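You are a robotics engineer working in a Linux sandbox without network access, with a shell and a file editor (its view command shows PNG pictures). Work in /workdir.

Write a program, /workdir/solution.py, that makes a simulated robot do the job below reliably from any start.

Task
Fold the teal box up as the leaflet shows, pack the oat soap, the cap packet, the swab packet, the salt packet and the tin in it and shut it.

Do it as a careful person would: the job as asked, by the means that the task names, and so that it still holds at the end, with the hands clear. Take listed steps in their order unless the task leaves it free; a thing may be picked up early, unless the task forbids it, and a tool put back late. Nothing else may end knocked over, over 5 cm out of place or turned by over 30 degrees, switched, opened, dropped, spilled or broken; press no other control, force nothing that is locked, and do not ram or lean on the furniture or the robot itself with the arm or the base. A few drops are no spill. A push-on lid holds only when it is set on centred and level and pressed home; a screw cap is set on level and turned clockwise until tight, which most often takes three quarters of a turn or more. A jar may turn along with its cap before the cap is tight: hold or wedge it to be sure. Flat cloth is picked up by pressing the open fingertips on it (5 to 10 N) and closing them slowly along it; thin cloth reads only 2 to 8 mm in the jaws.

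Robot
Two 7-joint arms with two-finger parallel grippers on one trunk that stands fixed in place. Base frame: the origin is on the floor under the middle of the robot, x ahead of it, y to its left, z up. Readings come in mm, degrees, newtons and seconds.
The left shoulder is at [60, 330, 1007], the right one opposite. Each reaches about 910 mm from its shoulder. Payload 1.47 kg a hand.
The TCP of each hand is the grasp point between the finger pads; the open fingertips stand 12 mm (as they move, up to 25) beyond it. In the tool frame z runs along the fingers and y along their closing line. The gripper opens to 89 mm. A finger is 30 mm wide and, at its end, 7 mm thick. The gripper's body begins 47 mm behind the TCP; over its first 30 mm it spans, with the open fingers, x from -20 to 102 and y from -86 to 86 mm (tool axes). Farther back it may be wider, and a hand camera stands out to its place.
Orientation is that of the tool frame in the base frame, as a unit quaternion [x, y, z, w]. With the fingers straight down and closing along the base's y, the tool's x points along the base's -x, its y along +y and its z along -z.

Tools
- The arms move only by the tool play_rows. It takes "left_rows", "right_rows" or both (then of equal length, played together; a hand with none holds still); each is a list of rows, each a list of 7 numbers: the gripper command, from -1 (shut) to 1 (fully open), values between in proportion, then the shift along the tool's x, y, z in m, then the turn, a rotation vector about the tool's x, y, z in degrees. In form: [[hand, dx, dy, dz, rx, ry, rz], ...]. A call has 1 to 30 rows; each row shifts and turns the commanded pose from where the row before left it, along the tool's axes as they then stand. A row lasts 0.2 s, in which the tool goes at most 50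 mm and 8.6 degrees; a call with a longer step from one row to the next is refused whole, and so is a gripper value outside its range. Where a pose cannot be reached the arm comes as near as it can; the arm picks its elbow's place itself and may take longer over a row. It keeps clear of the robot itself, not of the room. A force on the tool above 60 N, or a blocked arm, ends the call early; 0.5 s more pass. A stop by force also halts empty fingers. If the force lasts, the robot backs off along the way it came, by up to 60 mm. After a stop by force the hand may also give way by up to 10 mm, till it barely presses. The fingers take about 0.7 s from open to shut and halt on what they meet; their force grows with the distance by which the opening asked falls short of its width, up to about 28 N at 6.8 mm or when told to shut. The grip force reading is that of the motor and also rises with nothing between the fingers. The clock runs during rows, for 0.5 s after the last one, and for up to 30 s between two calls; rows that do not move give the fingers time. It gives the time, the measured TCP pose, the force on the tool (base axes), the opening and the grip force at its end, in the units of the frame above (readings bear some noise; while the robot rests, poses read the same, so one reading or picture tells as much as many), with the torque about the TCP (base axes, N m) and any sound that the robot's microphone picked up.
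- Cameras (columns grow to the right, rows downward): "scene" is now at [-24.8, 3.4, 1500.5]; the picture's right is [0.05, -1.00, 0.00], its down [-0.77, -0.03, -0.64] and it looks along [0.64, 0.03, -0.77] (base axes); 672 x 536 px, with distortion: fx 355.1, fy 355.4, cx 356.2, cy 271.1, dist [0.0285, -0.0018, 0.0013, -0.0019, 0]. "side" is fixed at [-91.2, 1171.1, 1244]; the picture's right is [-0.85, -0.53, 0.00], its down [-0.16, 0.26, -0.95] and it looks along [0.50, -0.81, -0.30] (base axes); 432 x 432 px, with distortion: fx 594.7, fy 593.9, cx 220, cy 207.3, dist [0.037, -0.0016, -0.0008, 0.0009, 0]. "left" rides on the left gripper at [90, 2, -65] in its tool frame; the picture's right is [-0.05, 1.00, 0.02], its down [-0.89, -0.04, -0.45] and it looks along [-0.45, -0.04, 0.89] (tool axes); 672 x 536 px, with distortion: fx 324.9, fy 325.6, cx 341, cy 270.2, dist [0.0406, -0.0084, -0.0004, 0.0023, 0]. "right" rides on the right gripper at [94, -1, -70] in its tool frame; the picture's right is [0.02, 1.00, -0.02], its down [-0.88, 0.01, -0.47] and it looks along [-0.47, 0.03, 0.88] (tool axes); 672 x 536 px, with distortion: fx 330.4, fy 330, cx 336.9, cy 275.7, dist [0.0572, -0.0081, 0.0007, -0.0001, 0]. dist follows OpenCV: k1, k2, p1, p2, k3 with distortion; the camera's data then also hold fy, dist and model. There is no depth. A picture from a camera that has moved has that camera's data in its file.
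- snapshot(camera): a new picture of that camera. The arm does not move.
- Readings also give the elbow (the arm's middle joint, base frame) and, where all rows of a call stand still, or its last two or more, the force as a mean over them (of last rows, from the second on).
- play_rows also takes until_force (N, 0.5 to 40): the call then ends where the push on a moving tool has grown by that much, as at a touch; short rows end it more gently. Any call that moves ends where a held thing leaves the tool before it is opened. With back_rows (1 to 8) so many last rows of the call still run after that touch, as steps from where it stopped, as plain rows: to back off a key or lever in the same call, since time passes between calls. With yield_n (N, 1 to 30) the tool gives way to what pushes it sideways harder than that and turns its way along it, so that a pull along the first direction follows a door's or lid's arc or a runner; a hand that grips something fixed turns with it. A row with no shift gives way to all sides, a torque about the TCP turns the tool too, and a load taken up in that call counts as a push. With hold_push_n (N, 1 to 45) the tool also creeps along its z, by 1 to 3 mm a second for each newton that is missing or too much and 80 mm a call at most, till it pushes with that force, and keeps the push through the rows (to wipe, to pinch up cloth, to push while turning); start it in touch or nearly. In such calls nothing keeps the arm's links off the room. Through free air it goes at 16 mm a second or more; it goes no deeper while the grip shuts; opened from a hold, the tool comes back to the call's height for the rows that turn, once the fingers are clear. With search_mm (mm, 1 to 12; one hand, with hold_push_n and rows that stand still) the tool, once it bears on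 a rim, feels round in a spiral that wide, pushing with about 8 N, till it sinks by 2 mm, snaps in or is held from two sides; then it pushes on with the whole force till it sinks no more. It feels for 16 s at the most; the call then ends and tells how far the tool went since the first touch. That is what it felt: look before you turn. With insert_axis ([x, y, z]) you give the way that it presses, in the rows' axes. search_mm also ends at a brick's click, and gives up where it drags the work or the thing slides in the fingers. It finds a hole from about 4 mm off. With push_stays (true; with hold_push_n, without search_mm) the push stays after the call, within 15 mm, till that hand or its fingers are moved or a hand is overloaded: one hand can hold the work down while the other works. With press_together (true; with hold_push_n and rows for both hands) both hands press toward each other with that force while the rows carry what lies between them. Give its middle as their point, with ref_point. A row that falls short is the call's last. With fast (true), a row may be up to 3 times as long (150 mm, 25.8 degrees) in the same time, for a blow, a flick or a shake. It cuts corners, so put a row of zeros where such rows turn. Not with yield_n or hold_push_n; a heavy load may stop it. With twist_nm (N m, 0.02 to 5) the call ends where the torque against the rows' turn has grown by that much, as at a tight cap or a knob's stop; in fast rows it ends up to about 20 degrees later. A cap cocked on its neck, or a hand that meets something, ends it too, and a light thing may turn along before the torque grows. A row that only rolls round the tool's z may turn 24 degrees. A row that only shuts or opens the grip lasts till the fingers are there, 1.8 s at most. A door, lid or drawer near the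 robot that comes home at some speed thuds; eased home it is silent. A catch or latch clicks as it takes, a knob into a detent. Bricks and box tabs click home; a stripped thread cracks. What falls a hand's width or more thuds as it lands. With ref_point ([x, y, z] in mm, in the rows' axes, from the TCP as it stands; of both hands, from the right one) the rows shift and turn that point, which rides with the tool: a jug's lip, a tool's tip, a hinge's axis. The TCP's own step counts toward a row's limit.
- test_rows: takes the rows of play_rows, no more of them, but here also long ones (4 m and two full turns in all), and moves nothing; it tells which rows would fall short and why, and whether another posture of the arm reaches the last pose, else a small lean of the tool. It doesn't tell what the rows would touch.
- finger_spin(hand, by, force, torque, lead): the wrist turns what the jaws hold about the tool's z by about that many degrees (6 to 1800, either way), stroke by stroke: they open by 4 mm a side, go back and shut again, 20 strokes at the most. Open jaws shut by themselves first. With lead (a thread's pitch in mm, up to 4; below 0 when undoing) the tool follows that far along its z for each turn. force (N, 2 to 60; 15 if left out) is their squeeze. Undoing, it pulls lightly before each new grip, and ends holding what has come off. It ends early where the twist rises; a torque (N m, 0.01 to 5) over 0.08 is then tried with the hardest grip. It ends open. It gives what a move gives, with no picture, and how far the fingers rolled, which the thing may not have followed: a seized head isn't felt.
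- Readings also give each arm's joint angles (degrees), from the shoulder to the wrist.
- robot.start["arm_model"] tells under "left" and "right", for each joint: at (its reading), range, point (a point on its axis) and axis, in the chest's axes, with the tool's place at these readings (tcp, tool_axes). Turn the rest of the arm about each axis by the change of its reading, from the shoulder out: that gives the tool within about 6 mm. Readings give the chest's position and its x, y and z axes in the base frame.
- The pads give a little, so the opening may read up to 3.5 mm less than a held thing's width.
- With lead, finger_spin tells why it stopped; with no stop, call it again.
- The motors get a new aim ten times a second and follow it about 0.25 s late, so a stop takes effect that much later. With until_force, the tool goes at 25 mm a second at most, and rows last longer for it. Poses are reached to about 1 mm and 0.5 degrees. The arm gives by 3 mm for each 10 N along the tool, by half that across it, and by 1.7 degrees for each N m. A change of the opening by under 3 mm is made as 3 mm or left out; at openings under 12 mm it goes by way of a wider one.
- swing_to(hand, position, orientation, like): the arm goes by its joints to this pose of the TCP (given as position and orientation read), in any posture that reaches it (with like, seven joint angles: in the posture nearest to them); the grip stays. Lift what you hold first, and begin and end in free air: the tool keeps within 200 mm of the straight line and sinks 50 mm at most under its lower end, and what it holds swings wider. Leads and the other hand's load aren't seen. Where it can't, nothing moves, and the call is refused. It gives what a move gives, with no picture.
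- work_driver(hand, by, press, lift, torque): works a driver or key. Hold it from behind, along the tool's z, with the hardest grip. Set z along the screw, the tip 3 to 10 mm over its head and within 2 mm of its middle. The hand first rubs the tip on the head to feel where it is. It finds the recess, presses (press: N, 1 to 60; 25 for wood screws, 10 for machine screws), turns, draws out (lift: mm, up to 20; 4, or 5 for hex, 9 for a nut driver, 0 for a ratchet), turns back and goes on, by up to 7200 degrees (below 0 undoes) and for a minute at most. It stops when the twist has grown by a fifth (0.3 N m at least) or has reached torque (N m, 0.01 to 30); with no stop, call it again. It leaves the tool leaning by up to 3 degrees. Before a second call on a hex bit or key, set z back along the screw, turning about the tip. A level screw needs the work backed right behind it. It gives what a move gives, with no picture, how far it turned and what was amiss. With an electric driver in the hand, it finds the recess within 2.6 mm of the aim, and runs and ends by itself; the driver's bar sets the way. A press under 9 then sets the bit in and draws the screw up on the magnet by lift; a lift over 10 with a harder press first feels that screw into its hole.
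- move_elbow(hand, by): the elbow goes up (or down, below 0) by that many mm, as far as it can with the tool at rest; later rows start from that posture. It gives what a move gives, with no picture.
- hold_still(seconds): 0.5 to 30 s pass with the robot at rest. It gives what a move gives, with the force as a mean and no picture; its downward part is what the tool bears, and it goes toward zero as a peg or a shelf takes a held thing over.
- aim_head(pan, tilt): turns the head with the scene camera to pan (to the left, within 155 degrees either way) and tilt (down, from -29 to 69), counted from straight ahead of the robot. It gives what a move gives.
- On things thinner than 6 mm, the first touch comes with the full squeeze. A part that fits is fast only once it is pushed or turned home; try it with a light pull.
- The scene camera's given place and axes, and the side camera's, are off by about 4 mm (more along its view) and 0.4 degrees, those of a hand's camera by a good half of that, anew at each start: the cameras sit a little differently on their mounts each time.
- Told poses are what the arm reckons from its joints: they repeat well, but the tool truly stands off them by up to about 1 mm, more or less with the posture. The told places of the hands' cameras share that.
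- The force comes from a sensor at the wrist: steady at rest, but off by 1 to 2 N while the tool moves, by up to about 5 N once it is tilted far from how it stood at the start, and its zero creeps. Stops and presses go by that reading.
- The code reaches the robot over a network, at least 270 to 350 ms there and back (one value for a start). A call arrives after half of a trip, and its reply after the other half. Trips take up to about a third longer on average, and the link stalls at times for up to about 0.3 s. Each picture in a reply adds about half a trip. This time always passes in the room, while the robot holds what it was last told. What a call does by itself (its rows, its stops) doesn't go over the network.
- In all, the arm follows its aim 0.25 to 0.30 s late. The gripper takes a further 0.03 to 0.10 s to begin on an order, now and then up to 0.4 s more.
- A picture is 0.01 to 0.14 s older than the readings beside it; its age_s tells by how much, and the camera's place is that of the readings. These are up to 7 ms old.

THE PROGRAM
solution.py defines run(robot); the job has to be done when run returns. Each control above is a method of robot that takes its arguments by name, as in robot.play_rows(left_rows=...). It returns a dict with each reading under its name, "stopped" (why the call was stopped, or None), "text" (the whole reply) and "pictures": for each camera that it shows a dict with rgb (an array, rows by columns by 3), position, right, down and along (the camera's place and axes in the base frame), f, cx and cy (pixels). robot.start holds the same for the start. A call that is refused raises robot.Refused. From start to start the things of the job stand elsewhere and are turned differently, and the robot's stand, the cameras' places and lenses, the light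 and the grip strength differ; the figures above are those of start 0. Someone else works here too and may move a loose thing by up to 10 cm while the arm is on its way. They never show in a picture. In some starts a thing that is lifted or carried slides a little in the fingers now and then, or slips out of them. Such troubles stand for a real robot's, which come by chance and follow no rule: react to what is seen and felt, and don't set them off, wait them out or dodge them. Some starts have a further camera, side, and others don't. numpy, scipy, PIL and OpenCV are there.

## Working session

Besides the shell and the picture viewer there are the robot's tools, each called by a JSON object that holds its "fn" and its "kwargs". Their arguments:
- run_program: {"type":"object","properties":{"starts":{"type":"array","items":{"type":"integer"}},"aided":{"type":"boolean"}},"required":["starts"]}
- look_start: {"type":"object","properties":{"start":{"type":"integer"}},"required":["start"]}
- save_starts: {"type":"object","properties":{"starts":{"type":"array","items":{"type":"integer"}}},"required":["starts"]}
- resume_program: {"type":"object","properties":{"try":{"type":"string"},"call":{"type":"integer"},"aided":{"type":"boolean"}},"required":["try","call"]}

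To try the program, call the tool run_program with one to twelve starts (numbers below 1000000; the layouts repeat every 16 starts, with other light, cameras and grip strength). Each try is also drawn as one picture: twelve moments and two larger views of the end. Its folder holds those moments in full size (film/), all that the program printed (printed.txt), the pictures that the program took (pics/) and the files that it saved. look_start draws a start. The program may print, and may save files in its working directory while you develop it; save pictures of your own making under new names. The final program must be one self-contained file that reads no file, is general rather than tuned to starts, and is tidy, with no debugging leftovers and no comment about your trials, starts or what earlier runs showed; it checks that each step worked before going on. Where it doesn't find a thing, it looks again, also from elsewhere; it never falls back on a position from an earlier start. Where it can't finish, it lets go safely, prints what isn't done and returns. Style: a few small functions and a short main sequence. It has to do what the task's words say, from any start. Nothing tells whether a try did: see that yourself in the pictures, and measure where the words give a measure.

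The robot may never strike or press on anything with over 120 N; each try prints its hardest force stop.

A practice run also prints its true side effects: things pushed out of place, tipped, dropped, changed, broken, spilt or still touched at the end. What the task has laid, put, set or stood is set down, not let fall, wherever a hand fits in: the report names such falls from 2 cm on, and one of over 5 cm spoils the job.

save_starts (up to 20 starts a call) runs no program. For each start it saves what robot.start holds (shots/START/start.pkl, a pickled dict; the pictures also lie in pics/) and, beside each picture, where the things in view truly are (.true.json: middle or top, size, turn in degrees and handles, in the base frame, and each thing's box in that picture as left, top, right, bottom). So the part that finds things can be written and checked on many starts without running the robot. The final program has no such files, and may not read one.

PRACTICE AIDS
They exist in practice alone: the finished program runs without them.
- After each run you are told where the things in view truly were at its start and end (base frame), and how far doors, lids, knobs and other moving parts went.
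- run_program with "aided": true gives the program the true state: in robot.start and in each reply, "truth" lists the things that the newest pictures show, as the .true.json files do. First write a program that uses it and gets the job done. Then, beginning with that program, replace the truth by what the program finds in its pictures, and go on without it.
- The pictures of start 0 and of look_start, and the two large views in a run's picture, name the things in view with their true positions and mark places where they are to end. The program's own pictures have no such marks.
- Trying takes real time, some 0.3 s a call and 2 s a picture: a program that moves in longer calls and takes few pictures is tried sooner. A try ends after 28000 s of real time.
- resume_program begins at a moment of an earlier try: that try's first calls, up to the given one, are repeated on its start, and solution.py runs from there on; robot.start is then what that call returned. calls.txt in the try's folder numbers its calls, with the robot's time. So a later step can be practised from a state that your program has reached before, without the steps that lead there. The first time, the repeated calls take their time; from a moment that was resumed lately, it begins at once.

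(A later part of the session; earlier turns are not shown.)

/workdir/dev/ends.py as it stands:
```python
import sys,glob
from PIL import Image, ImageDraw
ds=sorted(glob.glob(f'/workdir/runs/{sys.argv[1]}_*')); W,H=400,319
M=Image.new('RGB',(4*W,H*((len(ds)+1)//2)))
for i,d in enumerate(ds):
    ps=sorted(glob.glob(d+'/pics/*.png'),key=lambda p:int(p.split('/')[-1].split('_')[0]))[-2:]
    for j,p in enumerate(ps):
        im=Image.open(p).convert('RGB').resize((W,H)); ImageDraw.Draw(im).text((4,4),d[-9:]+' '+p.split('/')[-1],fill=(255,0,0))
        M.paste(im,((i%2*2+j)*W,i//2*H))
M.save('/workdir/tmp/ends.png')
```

View /workdir/tmp/ends.png

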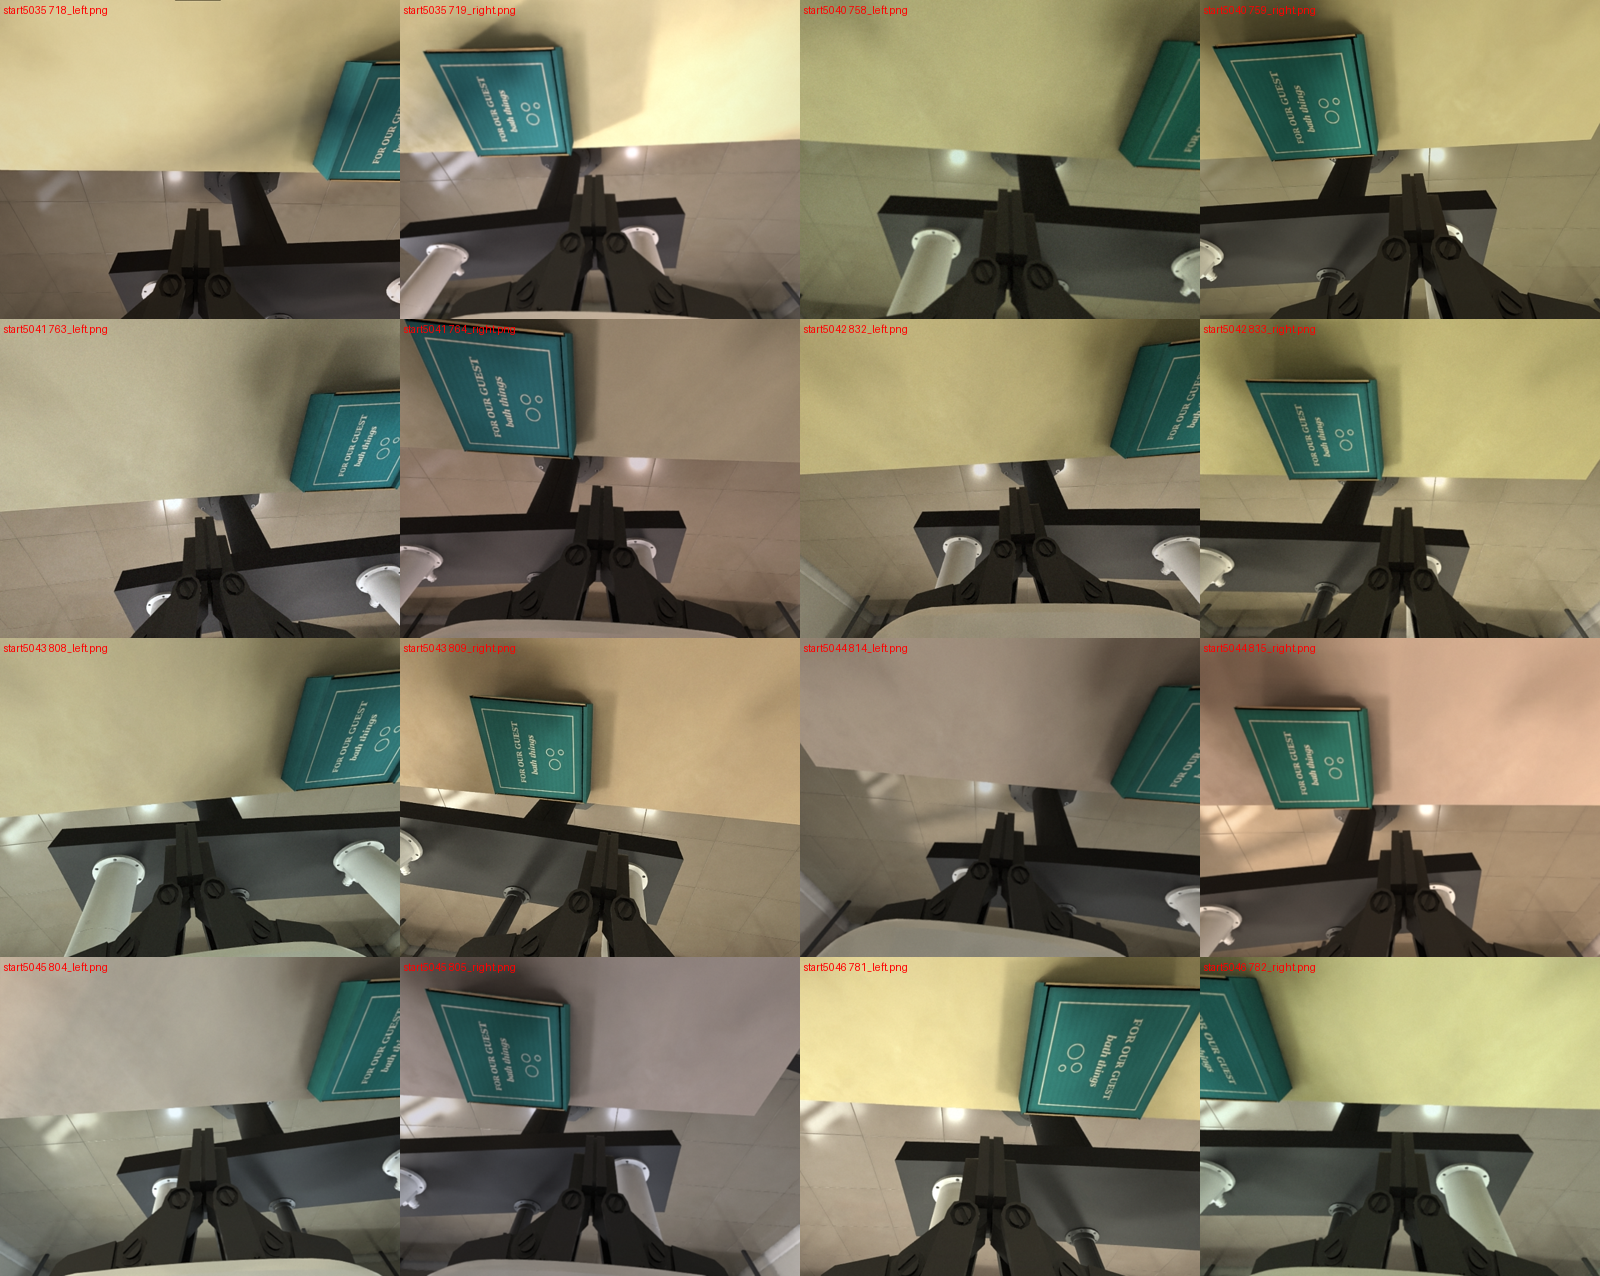

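{"fn": "run_program", "kwargs": {"starts": [5047,5048,5049,5050,5051,5052,5053,5054]}}

```text
start 5047: the program ran to its end; ended at 1574 s after 733 calls; force stops 0; side effects: none; picture: runs/131_start5047/film.png
truly, at the start (base frame, mm): teal box middle [589.0, 94.0, 738.0], turned -5.0 degrees; oat soap middle [426.0, 431.0, 747.0], turned 139.0 degrees; teal box inside top [589.0, 95.0, 739.0], turned -5.0 degrees; cap packet middle [753.0, 486.0, 746.0], turned 140.0 degrees; swab packet middle [857.0, -94.0, 745.0], turned 34.0 degrees; salt packet middle [691.0, -251.0, 747.0], turned -17.0 degrees; tin middle [517.0, -165.0, 747.0], turned -168.0 degrees; teal box left front ear middle [469.0, -11.0, 738.0], turned to -0.0 degrees (shut 90.0, open 0.0); teal box inner wall middle [574.0, -78.0, 738.0], turned to -0.0 degrees (shut 90.0, open 0.0); teal box wall top middle [577.0, -49.0, 738.0], turned to -0.0 degrees (shut 90.0, open 0.0); teal box front wall middle [579.0, -20.0, 738.0], turned to -0.0 degrees (shut 90.0, open 0.0); teal box left back ear middle [488.0, 216.0, 738.0], turned to 0.0 degrees (shut 90.0, open 0.0); teal box left lid wing middle [506.0, 330.0, 738.0], turned to 0.0 degrees (shut 90.0, open 0.0); teal box left side middle [478.0, 103.0, 738.0], turned to -0.0 degrees (shut 90.0, open 0.0); teal box right front ear middle [689.0, -29.0, 738.0], turned to -0.0 degrees (shut 90.0, open 0.0); teal box back wall middle [598.0, 208.0, 738.0], turned to -0.0 degrees (shut 90.0, open 0.0)
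truly, at the end (base frame, mm): teal box middle [499.0, -121.0, 738.0], turned 4.0 degrees; oat soap middle [451.0, -147.0, 749.0], turned 94.0 degrees; teal box inside top [499.0, -119.0, 739.0], turned 4.0 degrees; cap packet middle [462.0, -74.0, 748.0], turned 4.0 degrees; swab packet middle [542.0, -144.0, 747.0], turned -86.0 degrees; salt packet middle [500.0, -147.0, 749.0], turned -86.0 degrees; tin middle [531.0, -70.0, 749.0], turned 133.0 degrees
truly, parts that move: teal box left front ear turns from 90 (shut) to 0 (open) degrees: -0 at the start, -48.3 to 158.9 on the way, 89.6 at the end; teal box inner wall turns from 90 (shut) to 0 (open) degrees: -0 at the start, -0 to 103.8 on the way, 90.2 at the end; teal box wall top turns from 90 (shut) to 0 (open) degrees: -0 at the start, -0.2 to 101 on the way, 89 at the end; teal box front wall turns from 90 (shut) to 0 (open) degrees: -0 at the start, -0 to 90.8 on the way, 89.5 at the end; teal box left back ear turns from 90 (shut) to 0 (open) degrees: 0 at the start, -48.2 to 155.3 on the way, 89.6 at the end; teal box left lid wing turns from 90 (shut) to 0 (open) degrees: 0 at the start, 0 to 161.4 on the way, 94.6 at the end; teal box left side turns from 90 (shut) to 0 (open) degrees: -0 at the start, -0 to 154.8 on the way, 90.6 at the end; teal box right front ear turns from 90 (shut) to 0 (open) degrees: -0 at the start, -29.6 to 157.1 on the way, 89.6 at the end
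The box is folded, packed and shut.

start 5048: the program ran to its end; ended at 1450 s after 701 calls; force stops 0; side effects: none; picture: runs/131_start5048/film.png
truly, at the start (base frame, mm): teal box middle [576.0, -74.0, 738.0], turned 16.0 degrees; oat soap middle [600.0, -467.0, 747.0], turned -50.0 degrees; teal box inside top [576.0, -73.0, 739.0], turned 16.0 degrees; cap packet middle [456.0, -390.0, 746.0], turned -156.0 degrees; swab packet middle [830.0, 393.0, 746.0], turned 108.0 degrees; salt packet middle [698.0, -293.0, 747.0], turned 106.0 degrees; tin middle [624.0, 461.0, 747.0], turned -101.0 degrees; teal box left front ear middle [501.0, -214.0, 738.0], turned to -0.0 degrees (shut 90.0, open 0.0); teal box left side middle [470.0, -104.0, 738.0], turned to -0.0 degrees (shut 90.0, open 0.0); teal box left lid wing middle [416.0, 118.0, 738.0], turned to 0.0 degrees (shut 90.0, open 0.0); teal box left back ear middle [439.0, 5.0, 738.0], turned to 0.0 degrees (shut 90.0, open 0.0); teal box front wall middle [607.0, -184.0, 738.0], turned to -0.0 degrees (shut 90.0, open 0.0); teal box lid middle [514.0, 142.0, 738.0], turned to 0.0 degrees (shut 90.0, open 0.0); teal box wall top middle [615.0, -212.0, 738.0], turned to -0.0 degrees (shut 90.0, open 0.0); teal box inner wall middle [623.0, -240.0, 738.0], turned to -0.0 degrees (shut 90.0, open 0.0); teal box back wall middle [545.0, 36.0, 738.0], turned to -0.0 degrees (shut 90.0, open 0.0)
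truly, at the end (base frame, mm): teal box middle [468.0, -121.0, 738.0], turned -2.0 degrees; oat soap middle [420.0, -144.0, 749.0], turned -92.0 degrees; teal box inside top [468.0, -120.0, 739.0], turned -2.0 degrees; cap packet middle [437.0, -72.0, 748.0], turned 178.0 degrees; swab packet middle [506.0, -150.0, 748.0], turned -93.0 degrees; salt packet middle [464.0, -147.0, 749.0], turned 87.0 degrees; tin middle [504.0, -74.0, 749.0], turned 149.0 degrees
truly, parts that move: teal box left front ear turns from 90 (shut) to 0 (open) degrees: -0 at the start, -45.8 to 159.8 on the way, 89.6 at the end; teal box left side turns from 90 (shut) to 0 (open) degrees: -0 at the start, -0 to 154.1 on the way, 90.5 at the end; teal box left lid wing turns from 90 (shut) to 0 (open) degrees: 0 at the start, 0 to 161.8 on the way, 94.7 at the end; teal box left back ear turns from 90 (shut) to 0 (open) degrees: 0 at the start, -45.7 to 157.3 on the way, 89.5 at the end; teal box front wall turns from 90 (shut) to 0 (open) degrees: -0 at the start, -0 to 90.7 on the way, 89.5 at the end; teal box lid turns from 90 (shut) to 0 (open) degrees: 0 at the start, -1.5 to 94.2 on the way, 94.2 at the end; teal box wall top turns from 90 (shut) to 0 (open) degrees: -0 at the start, -0.1 to 100.9 on the way, 87.6 at the end; teal box inner wall turns from 90 (shut) to 0 (open) degrees: -0 at the start, -0 to 105.8 on the way, 91.6 at the end
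The box is folded, packed and shut.

start 5049: the program ran to its end; ended at 1569 s after 758 calls; force stops 0; side effects: none; picture: runs/131_start5049/film.png
truly, at the start (base frame, mm): teal box middle [449.0, -39.0, 751.0], turned -33.0 degrees; oat soap middle [455.0, 338.0, 760.0], turned -133.0 degrees; teal box inside top [450.0, -38.0, 752.0], turned -33.0 degrees; cap packet middle [406.0, -273.0, 759.0], turned 86.0 degrees; swab packet middle [621.0, -317.0, 759.0], turned -74.0 degrees; salt packet middle [375.0, 253.0, 760.0], turned 125.0 degrees; tin middle [541.0, -389.0, 759.0], turned 123.0 degrees; teal box back wall middle [512.0, 56.0, 751.0], turned to -0.0 degrees (shut 90.0, open 0.0); teal box left back ear middle [419.0, 116.0, 751.0], turned to 0.0 degrees (shut 90.0, open 0.0); teal box lid middle [573.0, 149.0, 751.0], turned to 0.0 degrees (shut 90.0, open 0.0); teal box left lid wing middle [490.0, 208.0, 751.0], turned to 0.0 degrees (shut 90.0, open 0.0); teal box left side middle [357.0, 22.0, 751.0], turned to -0.0 degrees (shut 90.0, open 0.0); teal box right back ear middle [604.0, -5.0, 751.0], turned to 0.0 degrees (shut 90.0, open 0.0); teal box right front ear middle [479.0, -195.0, 751.0], turned to -0.0 degrees (shut 90.0, open 0.0); teal box wall top middle [371.0, -159.0, 751.0], turned to -0.0 degrees (shut 90.0, open 0.0); teal box inner wall middle [355.0, -183.0, 751.0], turned to -0.0 degrees (shut 90.0, open 0.0)
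truly, at the end (base frame, mm): teal box middle [427.0, -123.0, 751.0], turned -2.0 degrees; oat soap middle [379.0, -146.0, 762.0], turned 88.0 degrees; teal box inside top [427.0, -122.0, 752.0], turned -2.0 degrees; cap packet middle [395.0, -75.0, 761.0], turned 88.0 degrees; swab packet middle [469.0, -149.0, 761.0], turned -92.0 degrees; salt packet middle [426.0, -149.0, 762.0], turned 87.0 degrees; tin middle [465.0, -76.0, 761.0], turned 40.0 degrees
truly, parts that move: teal box back wall turns from 90 (shut) to 0 (open) degrees: -0 at the start, -0.5 to 90.6 on the way, 87.8 at the end; teal box left back ear turns from 90 (shut) to 0 (open) degrees: 0 at the start, -43 to 164 on the way, 89.5 at the end; teal box lid turns from 90 (shut) to 0 (open) degrees: 0 at the start, -1.4 to 92.6 on the way, 92.6 at the end; teal box left lid wing turns from 90 (shut) to 0 (open) degrees: 0 at the start, 0 to 161.2 on the way, 93.9 at the end; teal box left side turns from 90 (shut) to 0 (open) degrees: -0 at the start, -0 to 153.4 on the way, 90 at the end; teal box right back ear turns from 90 (shut) to 0 (open) degrees: 0 at the start, -31.7 to 167.5 on the way, 89.6 at the end; teal box right front ear turns from 90 (shut) to 0 (open) degrees: -0 at the start, -31.7 to 159.6 on the way, 89.6 at the end; teal box wall top turns from 90 (shut) to 0 (open) degrees: -0 at the start, -0.3 to 98.7 on the way, 88.5 at the end
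A step went wrong: the jaws missed the tin.
The box is folded, packed and shut.

start 5050: the program ran to its end; ended at 1502 s after 709 calls; force stops 0; side effects: none; picture: runs/131_start5050/film.png
truly, at the start (base frame, mm): teal box middle [622.0, -184.0, 745.0], turned 43.0 degrees; oat soap middle [512.0, -521.0, 754.0], turned 0.0 degrees; teal box inside top [621.0, -183.0, 746.0], turned 43.0 degrees; cap packet middle [481.0, -383.0, 753.0], turned -131.0 degrees; swab packet middle [717.0, 244.0, 754.0], turned -178.0 degrees; salt packet middle [537.0, -452.0, 755.0], turned -37.0 degrees; tin middle [617.0, 216.0, 754.0], turned 167.0 degrees; teal box lid middle [469.0, -19.0, 745.0], turned to -0.0 degrees (shut 90.0, open 0.0); teal box left side middle [541.0, -259.0, 745.0], turned to -0.0 degrees (shut 90.0, open 0.0); teal box lid flap middle [397.0, 59.0, 745.0], turned to -0.0 degrees (shut 90.0, open 0.0); teal box right lid wing middle [541.0, 53.0, 745.0], turned to 0.0 degrees (shut 90.0, open 0.0); teal box left back ear middle [464.0, -175.0, 745.0], turned to 0.0 degrees (shut 90.0, open 0.0); teal box left lid wing middle [392.0, -85.0, 745.0], turned to 0.0 degrees (shut 90.0, open 0.0); teal box back wall middle [544.0, -100.0, 745.0], turned to -0.0 degrees (shut 90.0, open 0.0); teal box left front ear middle [619.0, -342.0, 745.0], turned to -0.0 degrees (shut 90.0, open 0.0); teal box right back ear middle [626.0, -26.0, 745.0], turned to 0.0 degrees (shut 90.0, open 0.0)
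truly, at the end (base frame, mm): teal box middle [549.0, -119.0, 745.0], turned -7.0 degrees; oat soap middle [495.0, -137.0, 756.0], turned 83.0 degrees; teal box inside top [549.0, -117.0, 746.0], turned -7.0 degrees; cap packet middle [520.0, -70.0, 755.0], turned 173.0 degrees; swab packet middle [586.0, -152.0, 756.0], turned 82.0 degrees; salt packet middle [543.0, -146.0, 757.0], turned -98.0 degrees; tin middle [589.0, -78.0, 756.0], turned 66.0 degrees
truly, parts that move: teal box lid turns from 90 (shut) to 0 (open) degrees: -0 at the start, -1.4 to 93.3 on the way, 93.3 at the end; teal box left side turns from 90 (shut) to 0 (open) degrees: -0 at the start, -0 to 151.6 on the way, 89.5 at the end; teal box lid flap turns from 90 (shut) to 0 (open) degrees: -0 at the start, -0 to 104.6 on the way, 86.6 at the end; teal box right lid wing turns from 90 (shut) to 0 (open) degrees: 0 at the start, 0 to 163.2 on the way, 95.7 at the end; teal box left back ear turns from 90 (shut) to 0 (open) degrees: 0 at the start, -33.9 to 167.9 on the way, 93 at the end; teal box left lid wing turns from 90 (shut) to 0 (open) degrees: 0 at the start, 0 to 164.1 on the way, 95.8 at the end; teal box back wall turns from 90 (shut) to 0 (open) degrees: -0 at the start, -0.2 to 90.6 on the way, 88.2 at the end; teal box left front ear turns from 90 (shut) to 0 (open) degrees: -0 at the start, -34 to 157.9 on the way, 89.6 at the end
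The box is folded, packed and shut.

start 5051: the program ran to its end; ended at 1594 s after 768 calls; force stops 0; side effects: none; picture: runs/131_start5051/film.png
truly, at the start (base frame, mm): teal box middle [623.0, -165.0, 747.0], turned -11.0 degrees; oat soap middle [715.0, -483.0, 757.0], turned 41.0 degrees; teal box inside top [623.0, -164.0, 748.0], turned -11.0 degrees; cap packet middle [649.0, 335.0, 755.0], turned 110.0 degrees; swab packet middle [434.0, -415.0, 755.0], turned 84.0 degrees; salt packet middle [518.0, 259.0, 756.0], turned -10.0 degrees; tin middle [492.0, -392.0, 755.0], turned 41.0 degrees; teal box left front ear middle [493.0, -255.0, 747.0], turned to -0.0 degrees (shut 90.0, open 0.0); teal box inner wall middle [589.0, -334.0, 747.0], turned to -0.0 degrees (shut 90.0, open 0.0); teal box wall top middle [595.0, -306.0, 747.0], turned to -0.0 degrees (shut 90.0, open 0.0); teal box front wall middle [601.0, -277.0, 747.0], turned to -0.0 degrees (shut 90.0, open 0.0); teal box left side middle [515.0, -143.0, 747.0], turned to -0.0 degrees (shut 90.0, open 0.0); teal box right front ear middle [709.0, -298.0, 747.0], turned to -0.0 degrees (shut 90.0, open 0.0); teal box left back ear middle [537.0, -32.0, 747.0], turned to 0.0 degrees (shut 90.0, open 0.0); teal box left lid wing middle [569.0, 79.0, 747.0], turned to 0.0 degrees (shut 90.0, open 0.0); teal box right side middle [732.0, -187.0, 747.0], turned to -0.0 degrees (shut 90.0, open 0.0)
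truly, at the end (base frame, mm): teal box middle [537.0, -123.0, 747.0], turned -6.0 degrees; oat soap middle [486.0, -144.0, 759.0], turned 84.0 degrees; teal box inside top [537.0, -122.0, 748.0], turned -6.0 degrees; cap packet middle [509.0, -73.0, 757.0], turned -5.0 degrees; swab packet middle [577.0, -155.0, 757.0], turned 84.0 degrees; salt packet middle [533.0, -150.0, 758.0], turned -96.0 degrees; tin middle [578.0, -78.0, 757.0], turned -33.0 degrees
truly, parts that move: teal box left front ear turns from 90 (shut) to 0 (open) degrees: -0 at the start, -35.6 to 159.6 on the way, 89.6 at the end; teal box inner wall turns from 90 (shut) to 0 (open) degrees: -0 at the start, -0 to 105.8 on the way, 90.8 at the end; teal box wall top turns from 90 (shut) to 0 (open) degrees: -0 at the start, -0.1 to 99.2 on the way, 88.5 at the end; teal box front wall turns from 90 (shut) to 0 (open) degrees: -0 at the start, -0 to 90.7 on the way, 89.5 at the end; teal box left side turns from 90 (shut) to 0 (open) degrees: -0 at the start, -0 to 151.9 on the way, 89.7 at the end; teal box right front ear turns from 90 (shut) to 0 (open) degrees: -0 at the start, -28.2 to 157.5 on the way, 89.6 at the end; teal box left back ear turns from 90 (shut) to 0 (open) degrees: 0 at the start, -35.5 to 157.4 on the way, 90 at the end; teal box left lid wing turns from 90 (shut) to 0 (open) degrees: 0 at the start, 0 to 161 on the way, 94.4 at the end
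A step went wrong: stopped in row 11 (left hand): the held thing left the tool; the commanded pose is now the measured one.
A step went wrong: stopped in row 9 (right hand): the held thing left the tool; the commanded pose is now the measured one.
The box is folded, packed and shut.

start 5052: the program ran to its end; ended at 1724 s after 830 calls; force stops 0; side effects: none; picture: runs/131_start5052/film.png
truly, at the start (base frame, mm): teal box middle [436.0, -2.0, 747.0], turned 2.0 degrees; oat soap middle [665.0, -271.0, 756.0], turned 60.0 degrees; teal box inside top [436.0, -1.0, 748.0], turned 2.0 degrees; cap packet middle [547.0, 392.0, 755.0], turned 48.0 degrees; swab packet middle [532.0, -316.0, 755.0], turned 29.0 degrees; salt packet middle [751.0, -38.0, 755.0], turned 144.0 degrees; tin middle [474.0, 375.0, 755.0], turned 161.0 degrees; teal box front wall middle [439.0, -116.0, 747.0], turned to -0.0 degrees (shut 90.0, open 0.0); teal box wall top middle [440.0, -146.0, 747.0], turned to -0.0 degrees (shut 90.0, open 0.0); teal box inner wall middle [440.0, -175.0, 747.0], turned to -0.0 degrees (shut 90.0, open 0.0); teal box right front ear middle [549.0, -113.0, 747.0], turned to -0.0 degrees (shut 90.0, open 0.0); teal box back wall middle [433.0, 112.0, 747.0], turned to -0.0 degrees (shut 90.0, open 0.0); teal box lid middle [430.0, 222.0, 747.0], turned to 0.0 degrees (shut 90.0, open 0.0); teal box left front ear middle [329.0, -119.0, 747.0], turned to -0.0 degrees (shut 90.0, open 0.0); teal box right lid wing middle [531.0, 229.0, 747.0], turned to 0.0 degrees (shut 90.0, open 0.0); teal box left lid wing middle [328.0, 224.0, 747.0], turned to 0.0 degrees (shut 90.0, open 0.0)
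truly, at the end (base frame, mm): teal box middle [443.0, -125.0, 747.0], turned 5.0 degrees; oat soap middle [395.0, -153.0, 758.0], turned 95.0 degrees; teal box inside top [443.0, -124.0, 748.0], turned 5.0 degrees; cap packet middle [404.0, -82.0, 757.0], turned -85.0 degrees; swab packet middle [487.0, -151.0, 757.0], turned 95.0 degrees; salt packet middle [444.0, -154.0, 757.0], turned 96.0 degrees; tin middle [474.0, -74.0, 757.0], turned 0.0 degrees
truly, parts that move: teal box front wall turns from 90 (shut) to 0 (open) degrees: -0 at the start, -0 to 90.8 on the way, 89.5 at the end; teal box wall top turns from 90 (shut) to 0 (open) degrees: -0 at the start, -0.2 to 100.5 on the way, 88.3 at the end; teal box inner wall turns from 90 (shut) to 0 (open) degrees: -0 at the start, -0 to 105.5 on the way, 91 at the end; teal box right front ear turns from 90 (shut) to 0 (open) degrees: -0 at the start, -37.9 to 159.7 on the way, 89.6 at the end; teal box back wall turns from 90 (shut) to 0 (open) degrees: -0 at the start, -0.3 to 90.5 on the way, 88.8 at the end; teal box lid turns from 90 (shut) to 0 (open) degrees: 0 at the start, -1.7 to 93.1 on the way, 93.1 at the end; teal box left front ear turns from 90 (shut) to 0 (open) degrees: -0 at the start, -49.5 to 161.1 on the way, 89.6 at the end; teal box right lid wing turns from 90 (shut) to 0 (open) degrees: 0 at the start, 0 to 162.2 on the way, 94.9 at the end
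A step went wrong: the tabs did not click home.
A step went wrong: the tin has moved.
The box is folded, packed and shut.

start 5053: the program ran to its end; ended at 1631 s after 762 calls; force stops 0; side effects: none; picture: runs/131_start5053/film.png
truly, at the start (base frame, mm): teal box middle [440.0, 8.0, 739.0], turned 14.0 degrees; oat soap middle [486.0, -340.0, 748.0], turned -137.0 degrees; teal box inside top [440.0, 9.0, 740.0], turned 14.0 degrees; cap packet middle [366.0, -318.0, 747.0], turned -11.0 degrees; swab packet middle [604.0, -259.0, 746.0], turned 96.0 degrees; salt packet middle [518.0, 385.0, 748.0], turned -41.0 degrees; tin middle [381.0, 299.0, 750.0], turned 75.0 degrees; teal box right lid wing middle [482.0, 255.0, 739.0], turned to 0.0 degrees (shut 90.0, open 0.0); teal box right back ear middle [519.0, 145.0, 739.0], turned to 0.0 degrees (shut 90.0, open 0.0); teal box lid middle [384.0, 226.0, 739.0], turned to -0.0 degrees (shut 90.0, open 0.0); teal box back wall middle [412.0, 119.0, 739.0], turned to -0.0 degrees (shut 90.0, open 0.0); teal box lid flap middle [358.0, 329.0, 739.0], turned to 0.0 degrees (shut 90.0, open 0.0); teal box right side middle [548.0, 36.0, 739.0], turned to -0.0 degrees (shut 90.0, open 0.0); teal box left lid wing middle [285.0, 204.0, 739.0], turned to 0.0 degrees (shut 90.0, open 0.0); teal box left back ear middle [305.0, 90.0, 739.0], turned to 0.0 degrees (shut 90.0, open 0.0); teal box inner wall middle [484.0, -159.0, 739.0], turned to -0.0 degrees (shut 90.0, open 0.0)
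truly, at the end (base frame, mm): teal box middle [388.0, -122.0, 739.0], turned -2.0 degrees; oat soap middle [338.0, -143.0, 750.0], turned -92.0 degrees; teal box inside top [388.0, -121.0, 740.0], turned -2.0 degrees; cap packet middle [354.0, -72.0, 749.0], turned -92.0 degrees; swab packet middle [425.0, -149.0, 748.0], turned 88.0 degrees; salt packet middle [383.0, -149.0, 750.0], turned -94.0 degrees; tin middle [425.0, -77.0, 750.0], turned -117.0 degrees
truly, parts that move: teal box right lid wing turns from 90 (shut) to 0 (open) degrees: 0 at the start, 0 to 159.2 on the way, 93.1 at the end; teal box right back ear turns from 90 (shut) to 0 (open) degrees: 0 at the start, -28.2 to 157.9 on the way, 89.5 at the end; teal box lid turns from 90 (shut) to 0 (open) degrees: -0 at the start, -1.4 to 91.8 on the way, 91.8 at the end; teal box back wall turns from 90 (shut) to 0 (open) degrees: -0 at the start, -0.1 to 90.6 on the way, 87.8 at the end; teal box lid flap turns from 90 (shut) to 0 (open) degrees: 0 at the start, 0 to 104.5 on the way, 88 at the end; teal box right side turns from 90 (shut) to 0 (open) degrees: -0 at the start, -0 to 150.4 on the way, 89.2 at the end; teal box left lid wing turns from 90 (shut) to 0 (open) degrees: 0 at the start, 0 to 162.6 on the way, 95.3 at the end; teal box left back ear turns from 90 (shut) to 0 (open) degrees: 0 at the start, -45.2 to 167.8 on the way, 90 at the end
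A step went wrong: the jaws missed the salt packet.
The box is folded, packed and shut.

start 5054: the program ran to its end; ended at 2795 s after 1475 calls; force stops 0; side effects: none; picture: runs/131_start5054/film.png
truly, at the start (base frame, mm): teal box middle [544.0, -126.0, 739.0], turned 3.0 degrees; oat soap middle [416.0, -421.0, 748.0], turned 135.0 degrees; teal box inside top [544.0, -125.0, 740.0], turned 3.0 degrees; cap packet middle [542.0, -418.0, 747.0], turned 0.0 degrees; swab packet middle [804.0, 201.0, 748.0], turned -177.0 degrees; salt packet middle [411.0, 268.0, 748.0], turned 91.0 degrees; tin middle [647.0, -289.0, 749.0], turned -101.0 degrees; teal box left front ear middle [439.0, -245.0, 739.0], turned to -0.0 degrees (shut 90.0, open 0.0); teal box left lid wing middle [432.0, 97.0, 739.0], turned to 0.0 degrees (shut 90.0, open 0.0); teal box left back ear middle [429.0, -18.0, 739.0], turned to 0.0 degrees (shut 90.0, open 0.0); teal box inner wall middle [552.0, -299.0, 739.0], turned to 0.0 degrees (shut 90.0, open 0.0); teal box wall top middle [551.0, -270.0, 739.0], turned to 0.0 degrees (shut 90.0, open 0.0); teal box front wall middle [549.0, -240.0, 739.0], turned to -0.0 degrees (shut 90.0, open 0.0); teal box lid middle [534.0, 98.0, 739.0], turned to 0.0 degrees (shut 90.0, open 0.0); teal box back wall middle [539.0, -12.0, 739.0], turned to -0.0 degrees (shut 90.0, open 0.0); teal box left side middle [434.0, -131.0, 739.0], turned to -0.0 degrees (shut 90.0, open 0.0)
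truly, at the end (base frame, mm): teal box middle [404.0, -118.0, 739.0], turned -4.0 degrees; oat soap middle [352.0, -140.0, 750.0], turned -95.0 degrees; teal box inside top [404.0, -116.0, 740.0], turned -4.0 degrees; cap packet middle [373.0, -68.0, 749.0], turned -3.0 degrees; swab packet middle [442.0, -148.0, 750.0], turned 86.0 degrees; salt packet middle [402.0, -143.0, 750.0], turned 85.0 degrees; tin middle [441.0, -73.0, 750.0], turned -99.0 degrees
truly, parts that move: teal box left front ear turns from 90 (shut) to 0 (open) degrees: -0 at the start, -38.4 to 163.6 on the way, 89.6 at the end; teal box left lid wing turns from 90 (shut) to 0 (open) degrees: 0 at the start, 0 to 160.4 on the way, 93.8 at the end; teal box left back ear turns from 90 (shut) to 0 (open) degrees: 0 at the start, -38.3 to 157.8 on the way, 89.5 at the end; teal box inner wall turns from 90 (shut) to 0 (open) degrees: 0 at the start, 0 to 105.2 on the way, 90.8 at the end; teal box wall top turns from 90 (shut) to 0 (open) degrees: 0 at the start, -0.1 to 98.4 on the way, 88.5 at the end; teal box front wall turns from 90 (shut) to 0 (open) degrees: -0 at the start, -0 to 90.8 on the way, 89.5 at the end; teal box lid turns from 90 (shut) to 0 (open) degrees: 0 at the start, -2 to 91.3 on the way, 91.3 at the end; teal box back wall turns from 90 (shut) to 0 (open) degrees: -0 at the start, -0.1 to 90.5 on the way, 88.7 at the end
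A step went wrong: the box is not as expected.
A step went wrong: the oat soap is not in its place.
A step went wrong: the oat soap is not in its place.
The box is folded, packed and shut.
```

```bash
cd /workdir && python3 dev/ends.py 131 && cat runs/131_start5054/printed.txt && ls runs/131_start5054 && ls runs/131_start5054/pics | wc -l
```

```text
A step went wrong: the box is not as expected.
A step went wrong: the oat soap is not in its place.
A step went wrong: the oat soap is not in its place.
The box is folded, packed and shut.
calls.txt
film
film.png
pics
printed.txt
solution.py
658
```

View /workdir/tmp/ends.png

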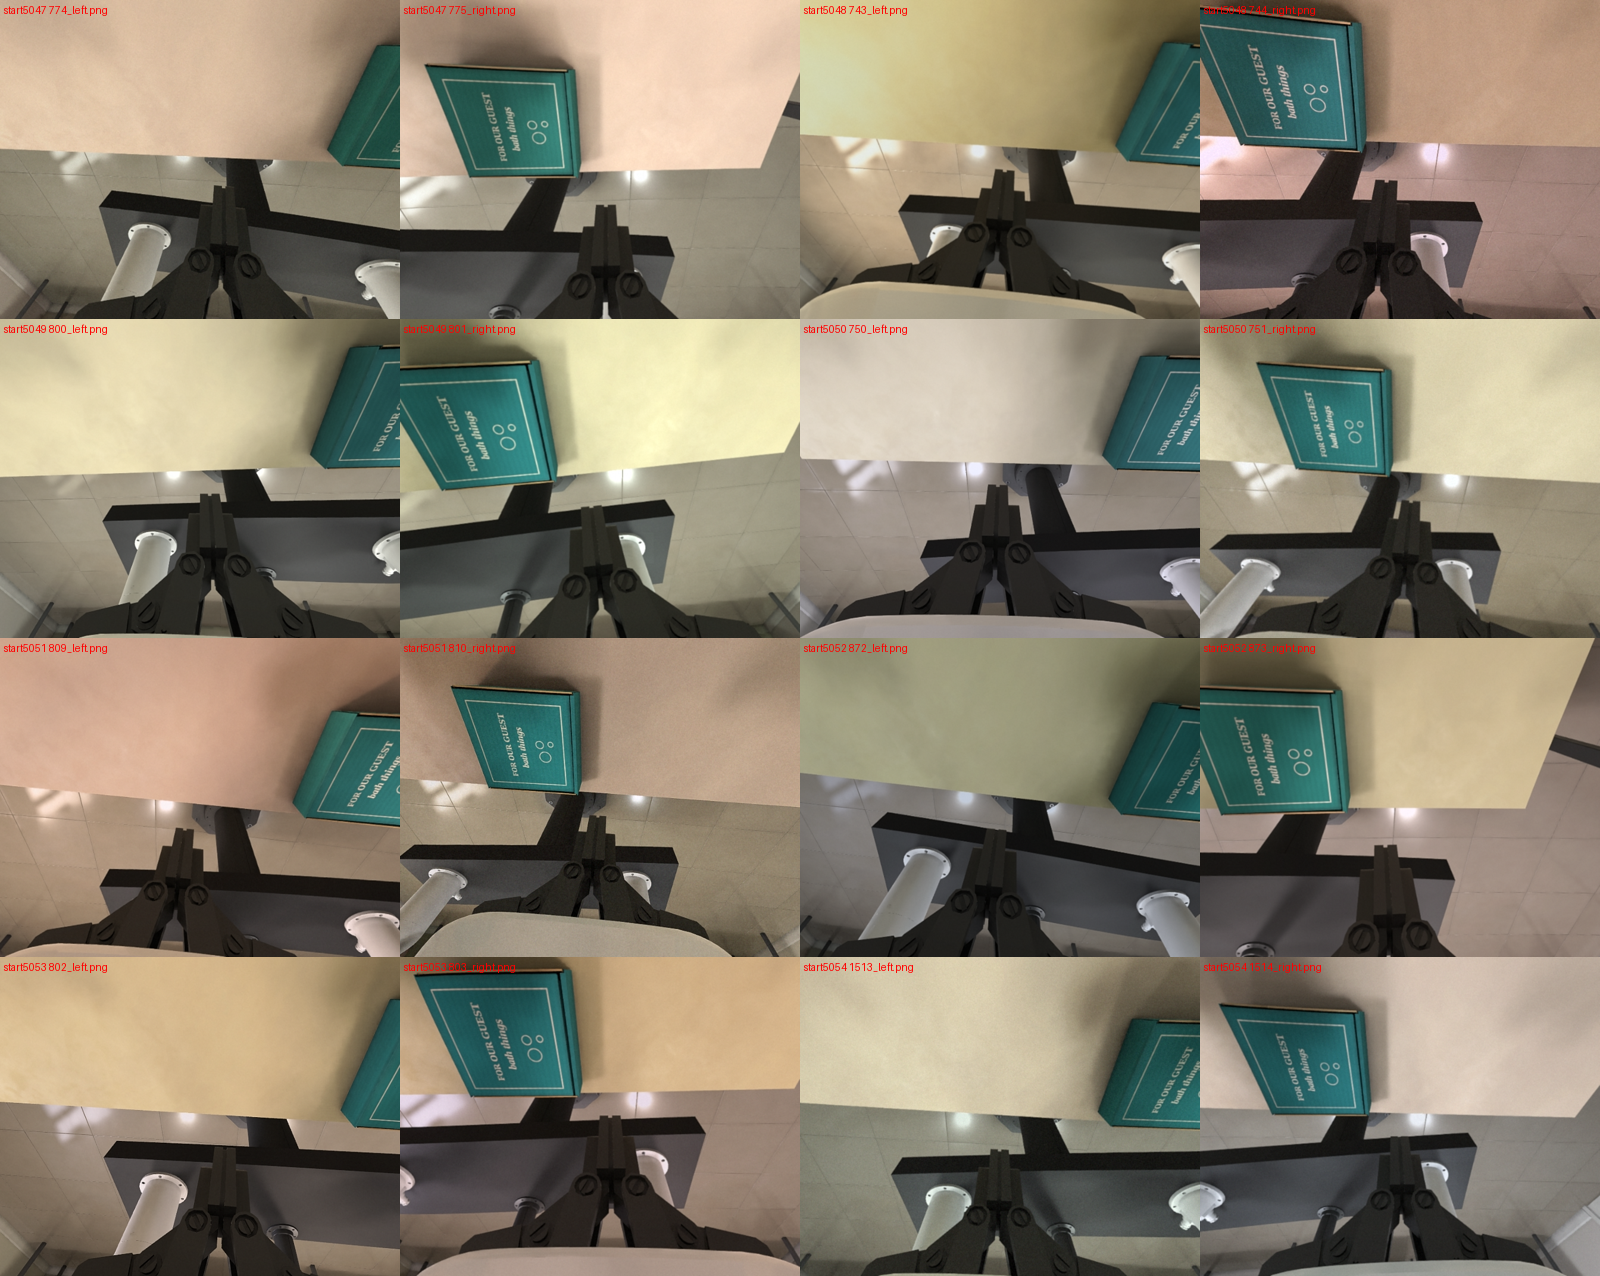

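View /workdir/runs/131_start5054/film.png

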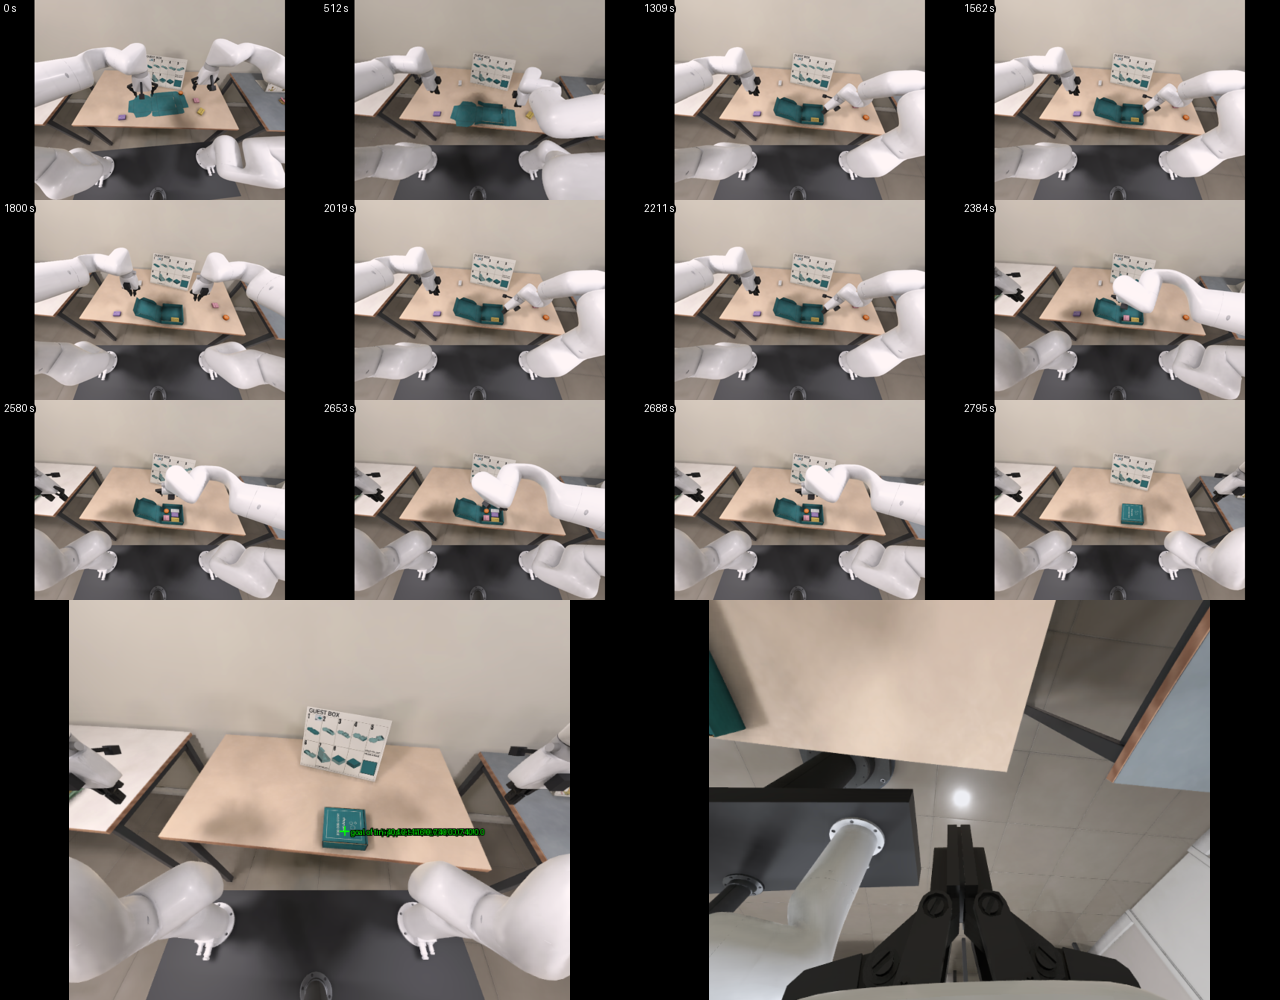

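```bash
cd /workdir && head -3 runs/131_start5054/calls.txt | cut -c1-300; awk 'NR>=380 && NR<=700' runs/131_start5054/calls.txt | cut -c1-130 | awk 'NR%4==0' | head -90; wc -l src/*.py
```

```text
1 1.2 s hold_still
2 4.3 s swing_to
3 5.6 s hold_still
383 815.3 s play_rows
387 824.0 s snapshot
391 832.7 s swing_to
395 842.7 s play_rows
399 846.8 s snapshot
403 855.5 s play_rows
407 860.2 s play_rows
411 867.1 s play_rows
415 871.5 s play_rows
419 879.4 s play_rows
423 889.8 s play_rows
427 898.6 s snapshot
431 905.6 s swing_to
435 914.6 s play_rows
439 918.7 s snapshot
443 926.7 s play_rows
447 932.4 s play_rows
451 938.6 s play_rows
455 946.6 s play_rows
459 954.7 s play_rows
463 960.4 s play_rows
467 968.8 s swing_to
471 975.6 s hold_still
475 978.4 s swing_to
479 982.3 s snapshot
483 987.6 s hold_still
487 994.6 s play_rows
491 997.5 s snapshot
495 1006.2 s play_rows
499 1025.1 s play_rows
503 1043.5 s play_rows
507 1049.8 s play_rows
511 1055.2 s snapshot
515 1061.5 s hold_still
519 1067.6 s snapshot
523 1079.6 s play_rows
527 1091.8 s play_rows
531 1100.5 s swing_to
535 1105.0 s snapshot
539 1110.5 s hold_still
543 1121.9 s play_rows
547 1125.8 s snapshot
551 1132.4 s play_rows
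555 1139.5 s play_rows
559 1146.7 s swing_to
563 1154.0 s play_rows
567 1163.7 s hold_still
571 1167.6 s snapshot
575 1175.4 s swing_to
579 1184.6 s play_rows
583 1187.8 s snapshot
587 1197.4 s play_rows
591 1203.6 s play_rows
595 1211.1 s play_rows
599 1219.5 s hold_still
603 1226.8 s snapshot
607 1231.7 s swing_to
611 1242.6 s play_rows
615 1248.2 s play_rows
619 1253.5 s play_rows
623 1261.0 s play_rows
627 1268.3 s swing_to
631 1274.9 s play_rows
635 1285.2 s hold_still
639 1289.2 s snapshot
643 1297.0 s swing_to
647 1306.1 s play_rows
651 1309.2 s snapshot
655 1316.3 s hold_still
659 1323.6 s swing_to
663 1329.6 s hold_still
667 1334.6 s snapshot
671 1338.0 s snapshot
675 1343.8 s hold_still
679 1347.7 s swing_to
683 1354.7 s play_rows
687 1357.4 s snapshot
691 1366.8 s hold_still
695 1375.9 s play_rows
699 1378.2 s snapshot
  271 src/1_core.py
  151 src/2_vision.py
  191 src/3_box.py
  120 src/4_table.py
  355 src/5_fold.py
  265 src/6_pack.py
  101 src/7_main.py
 1454 total
```

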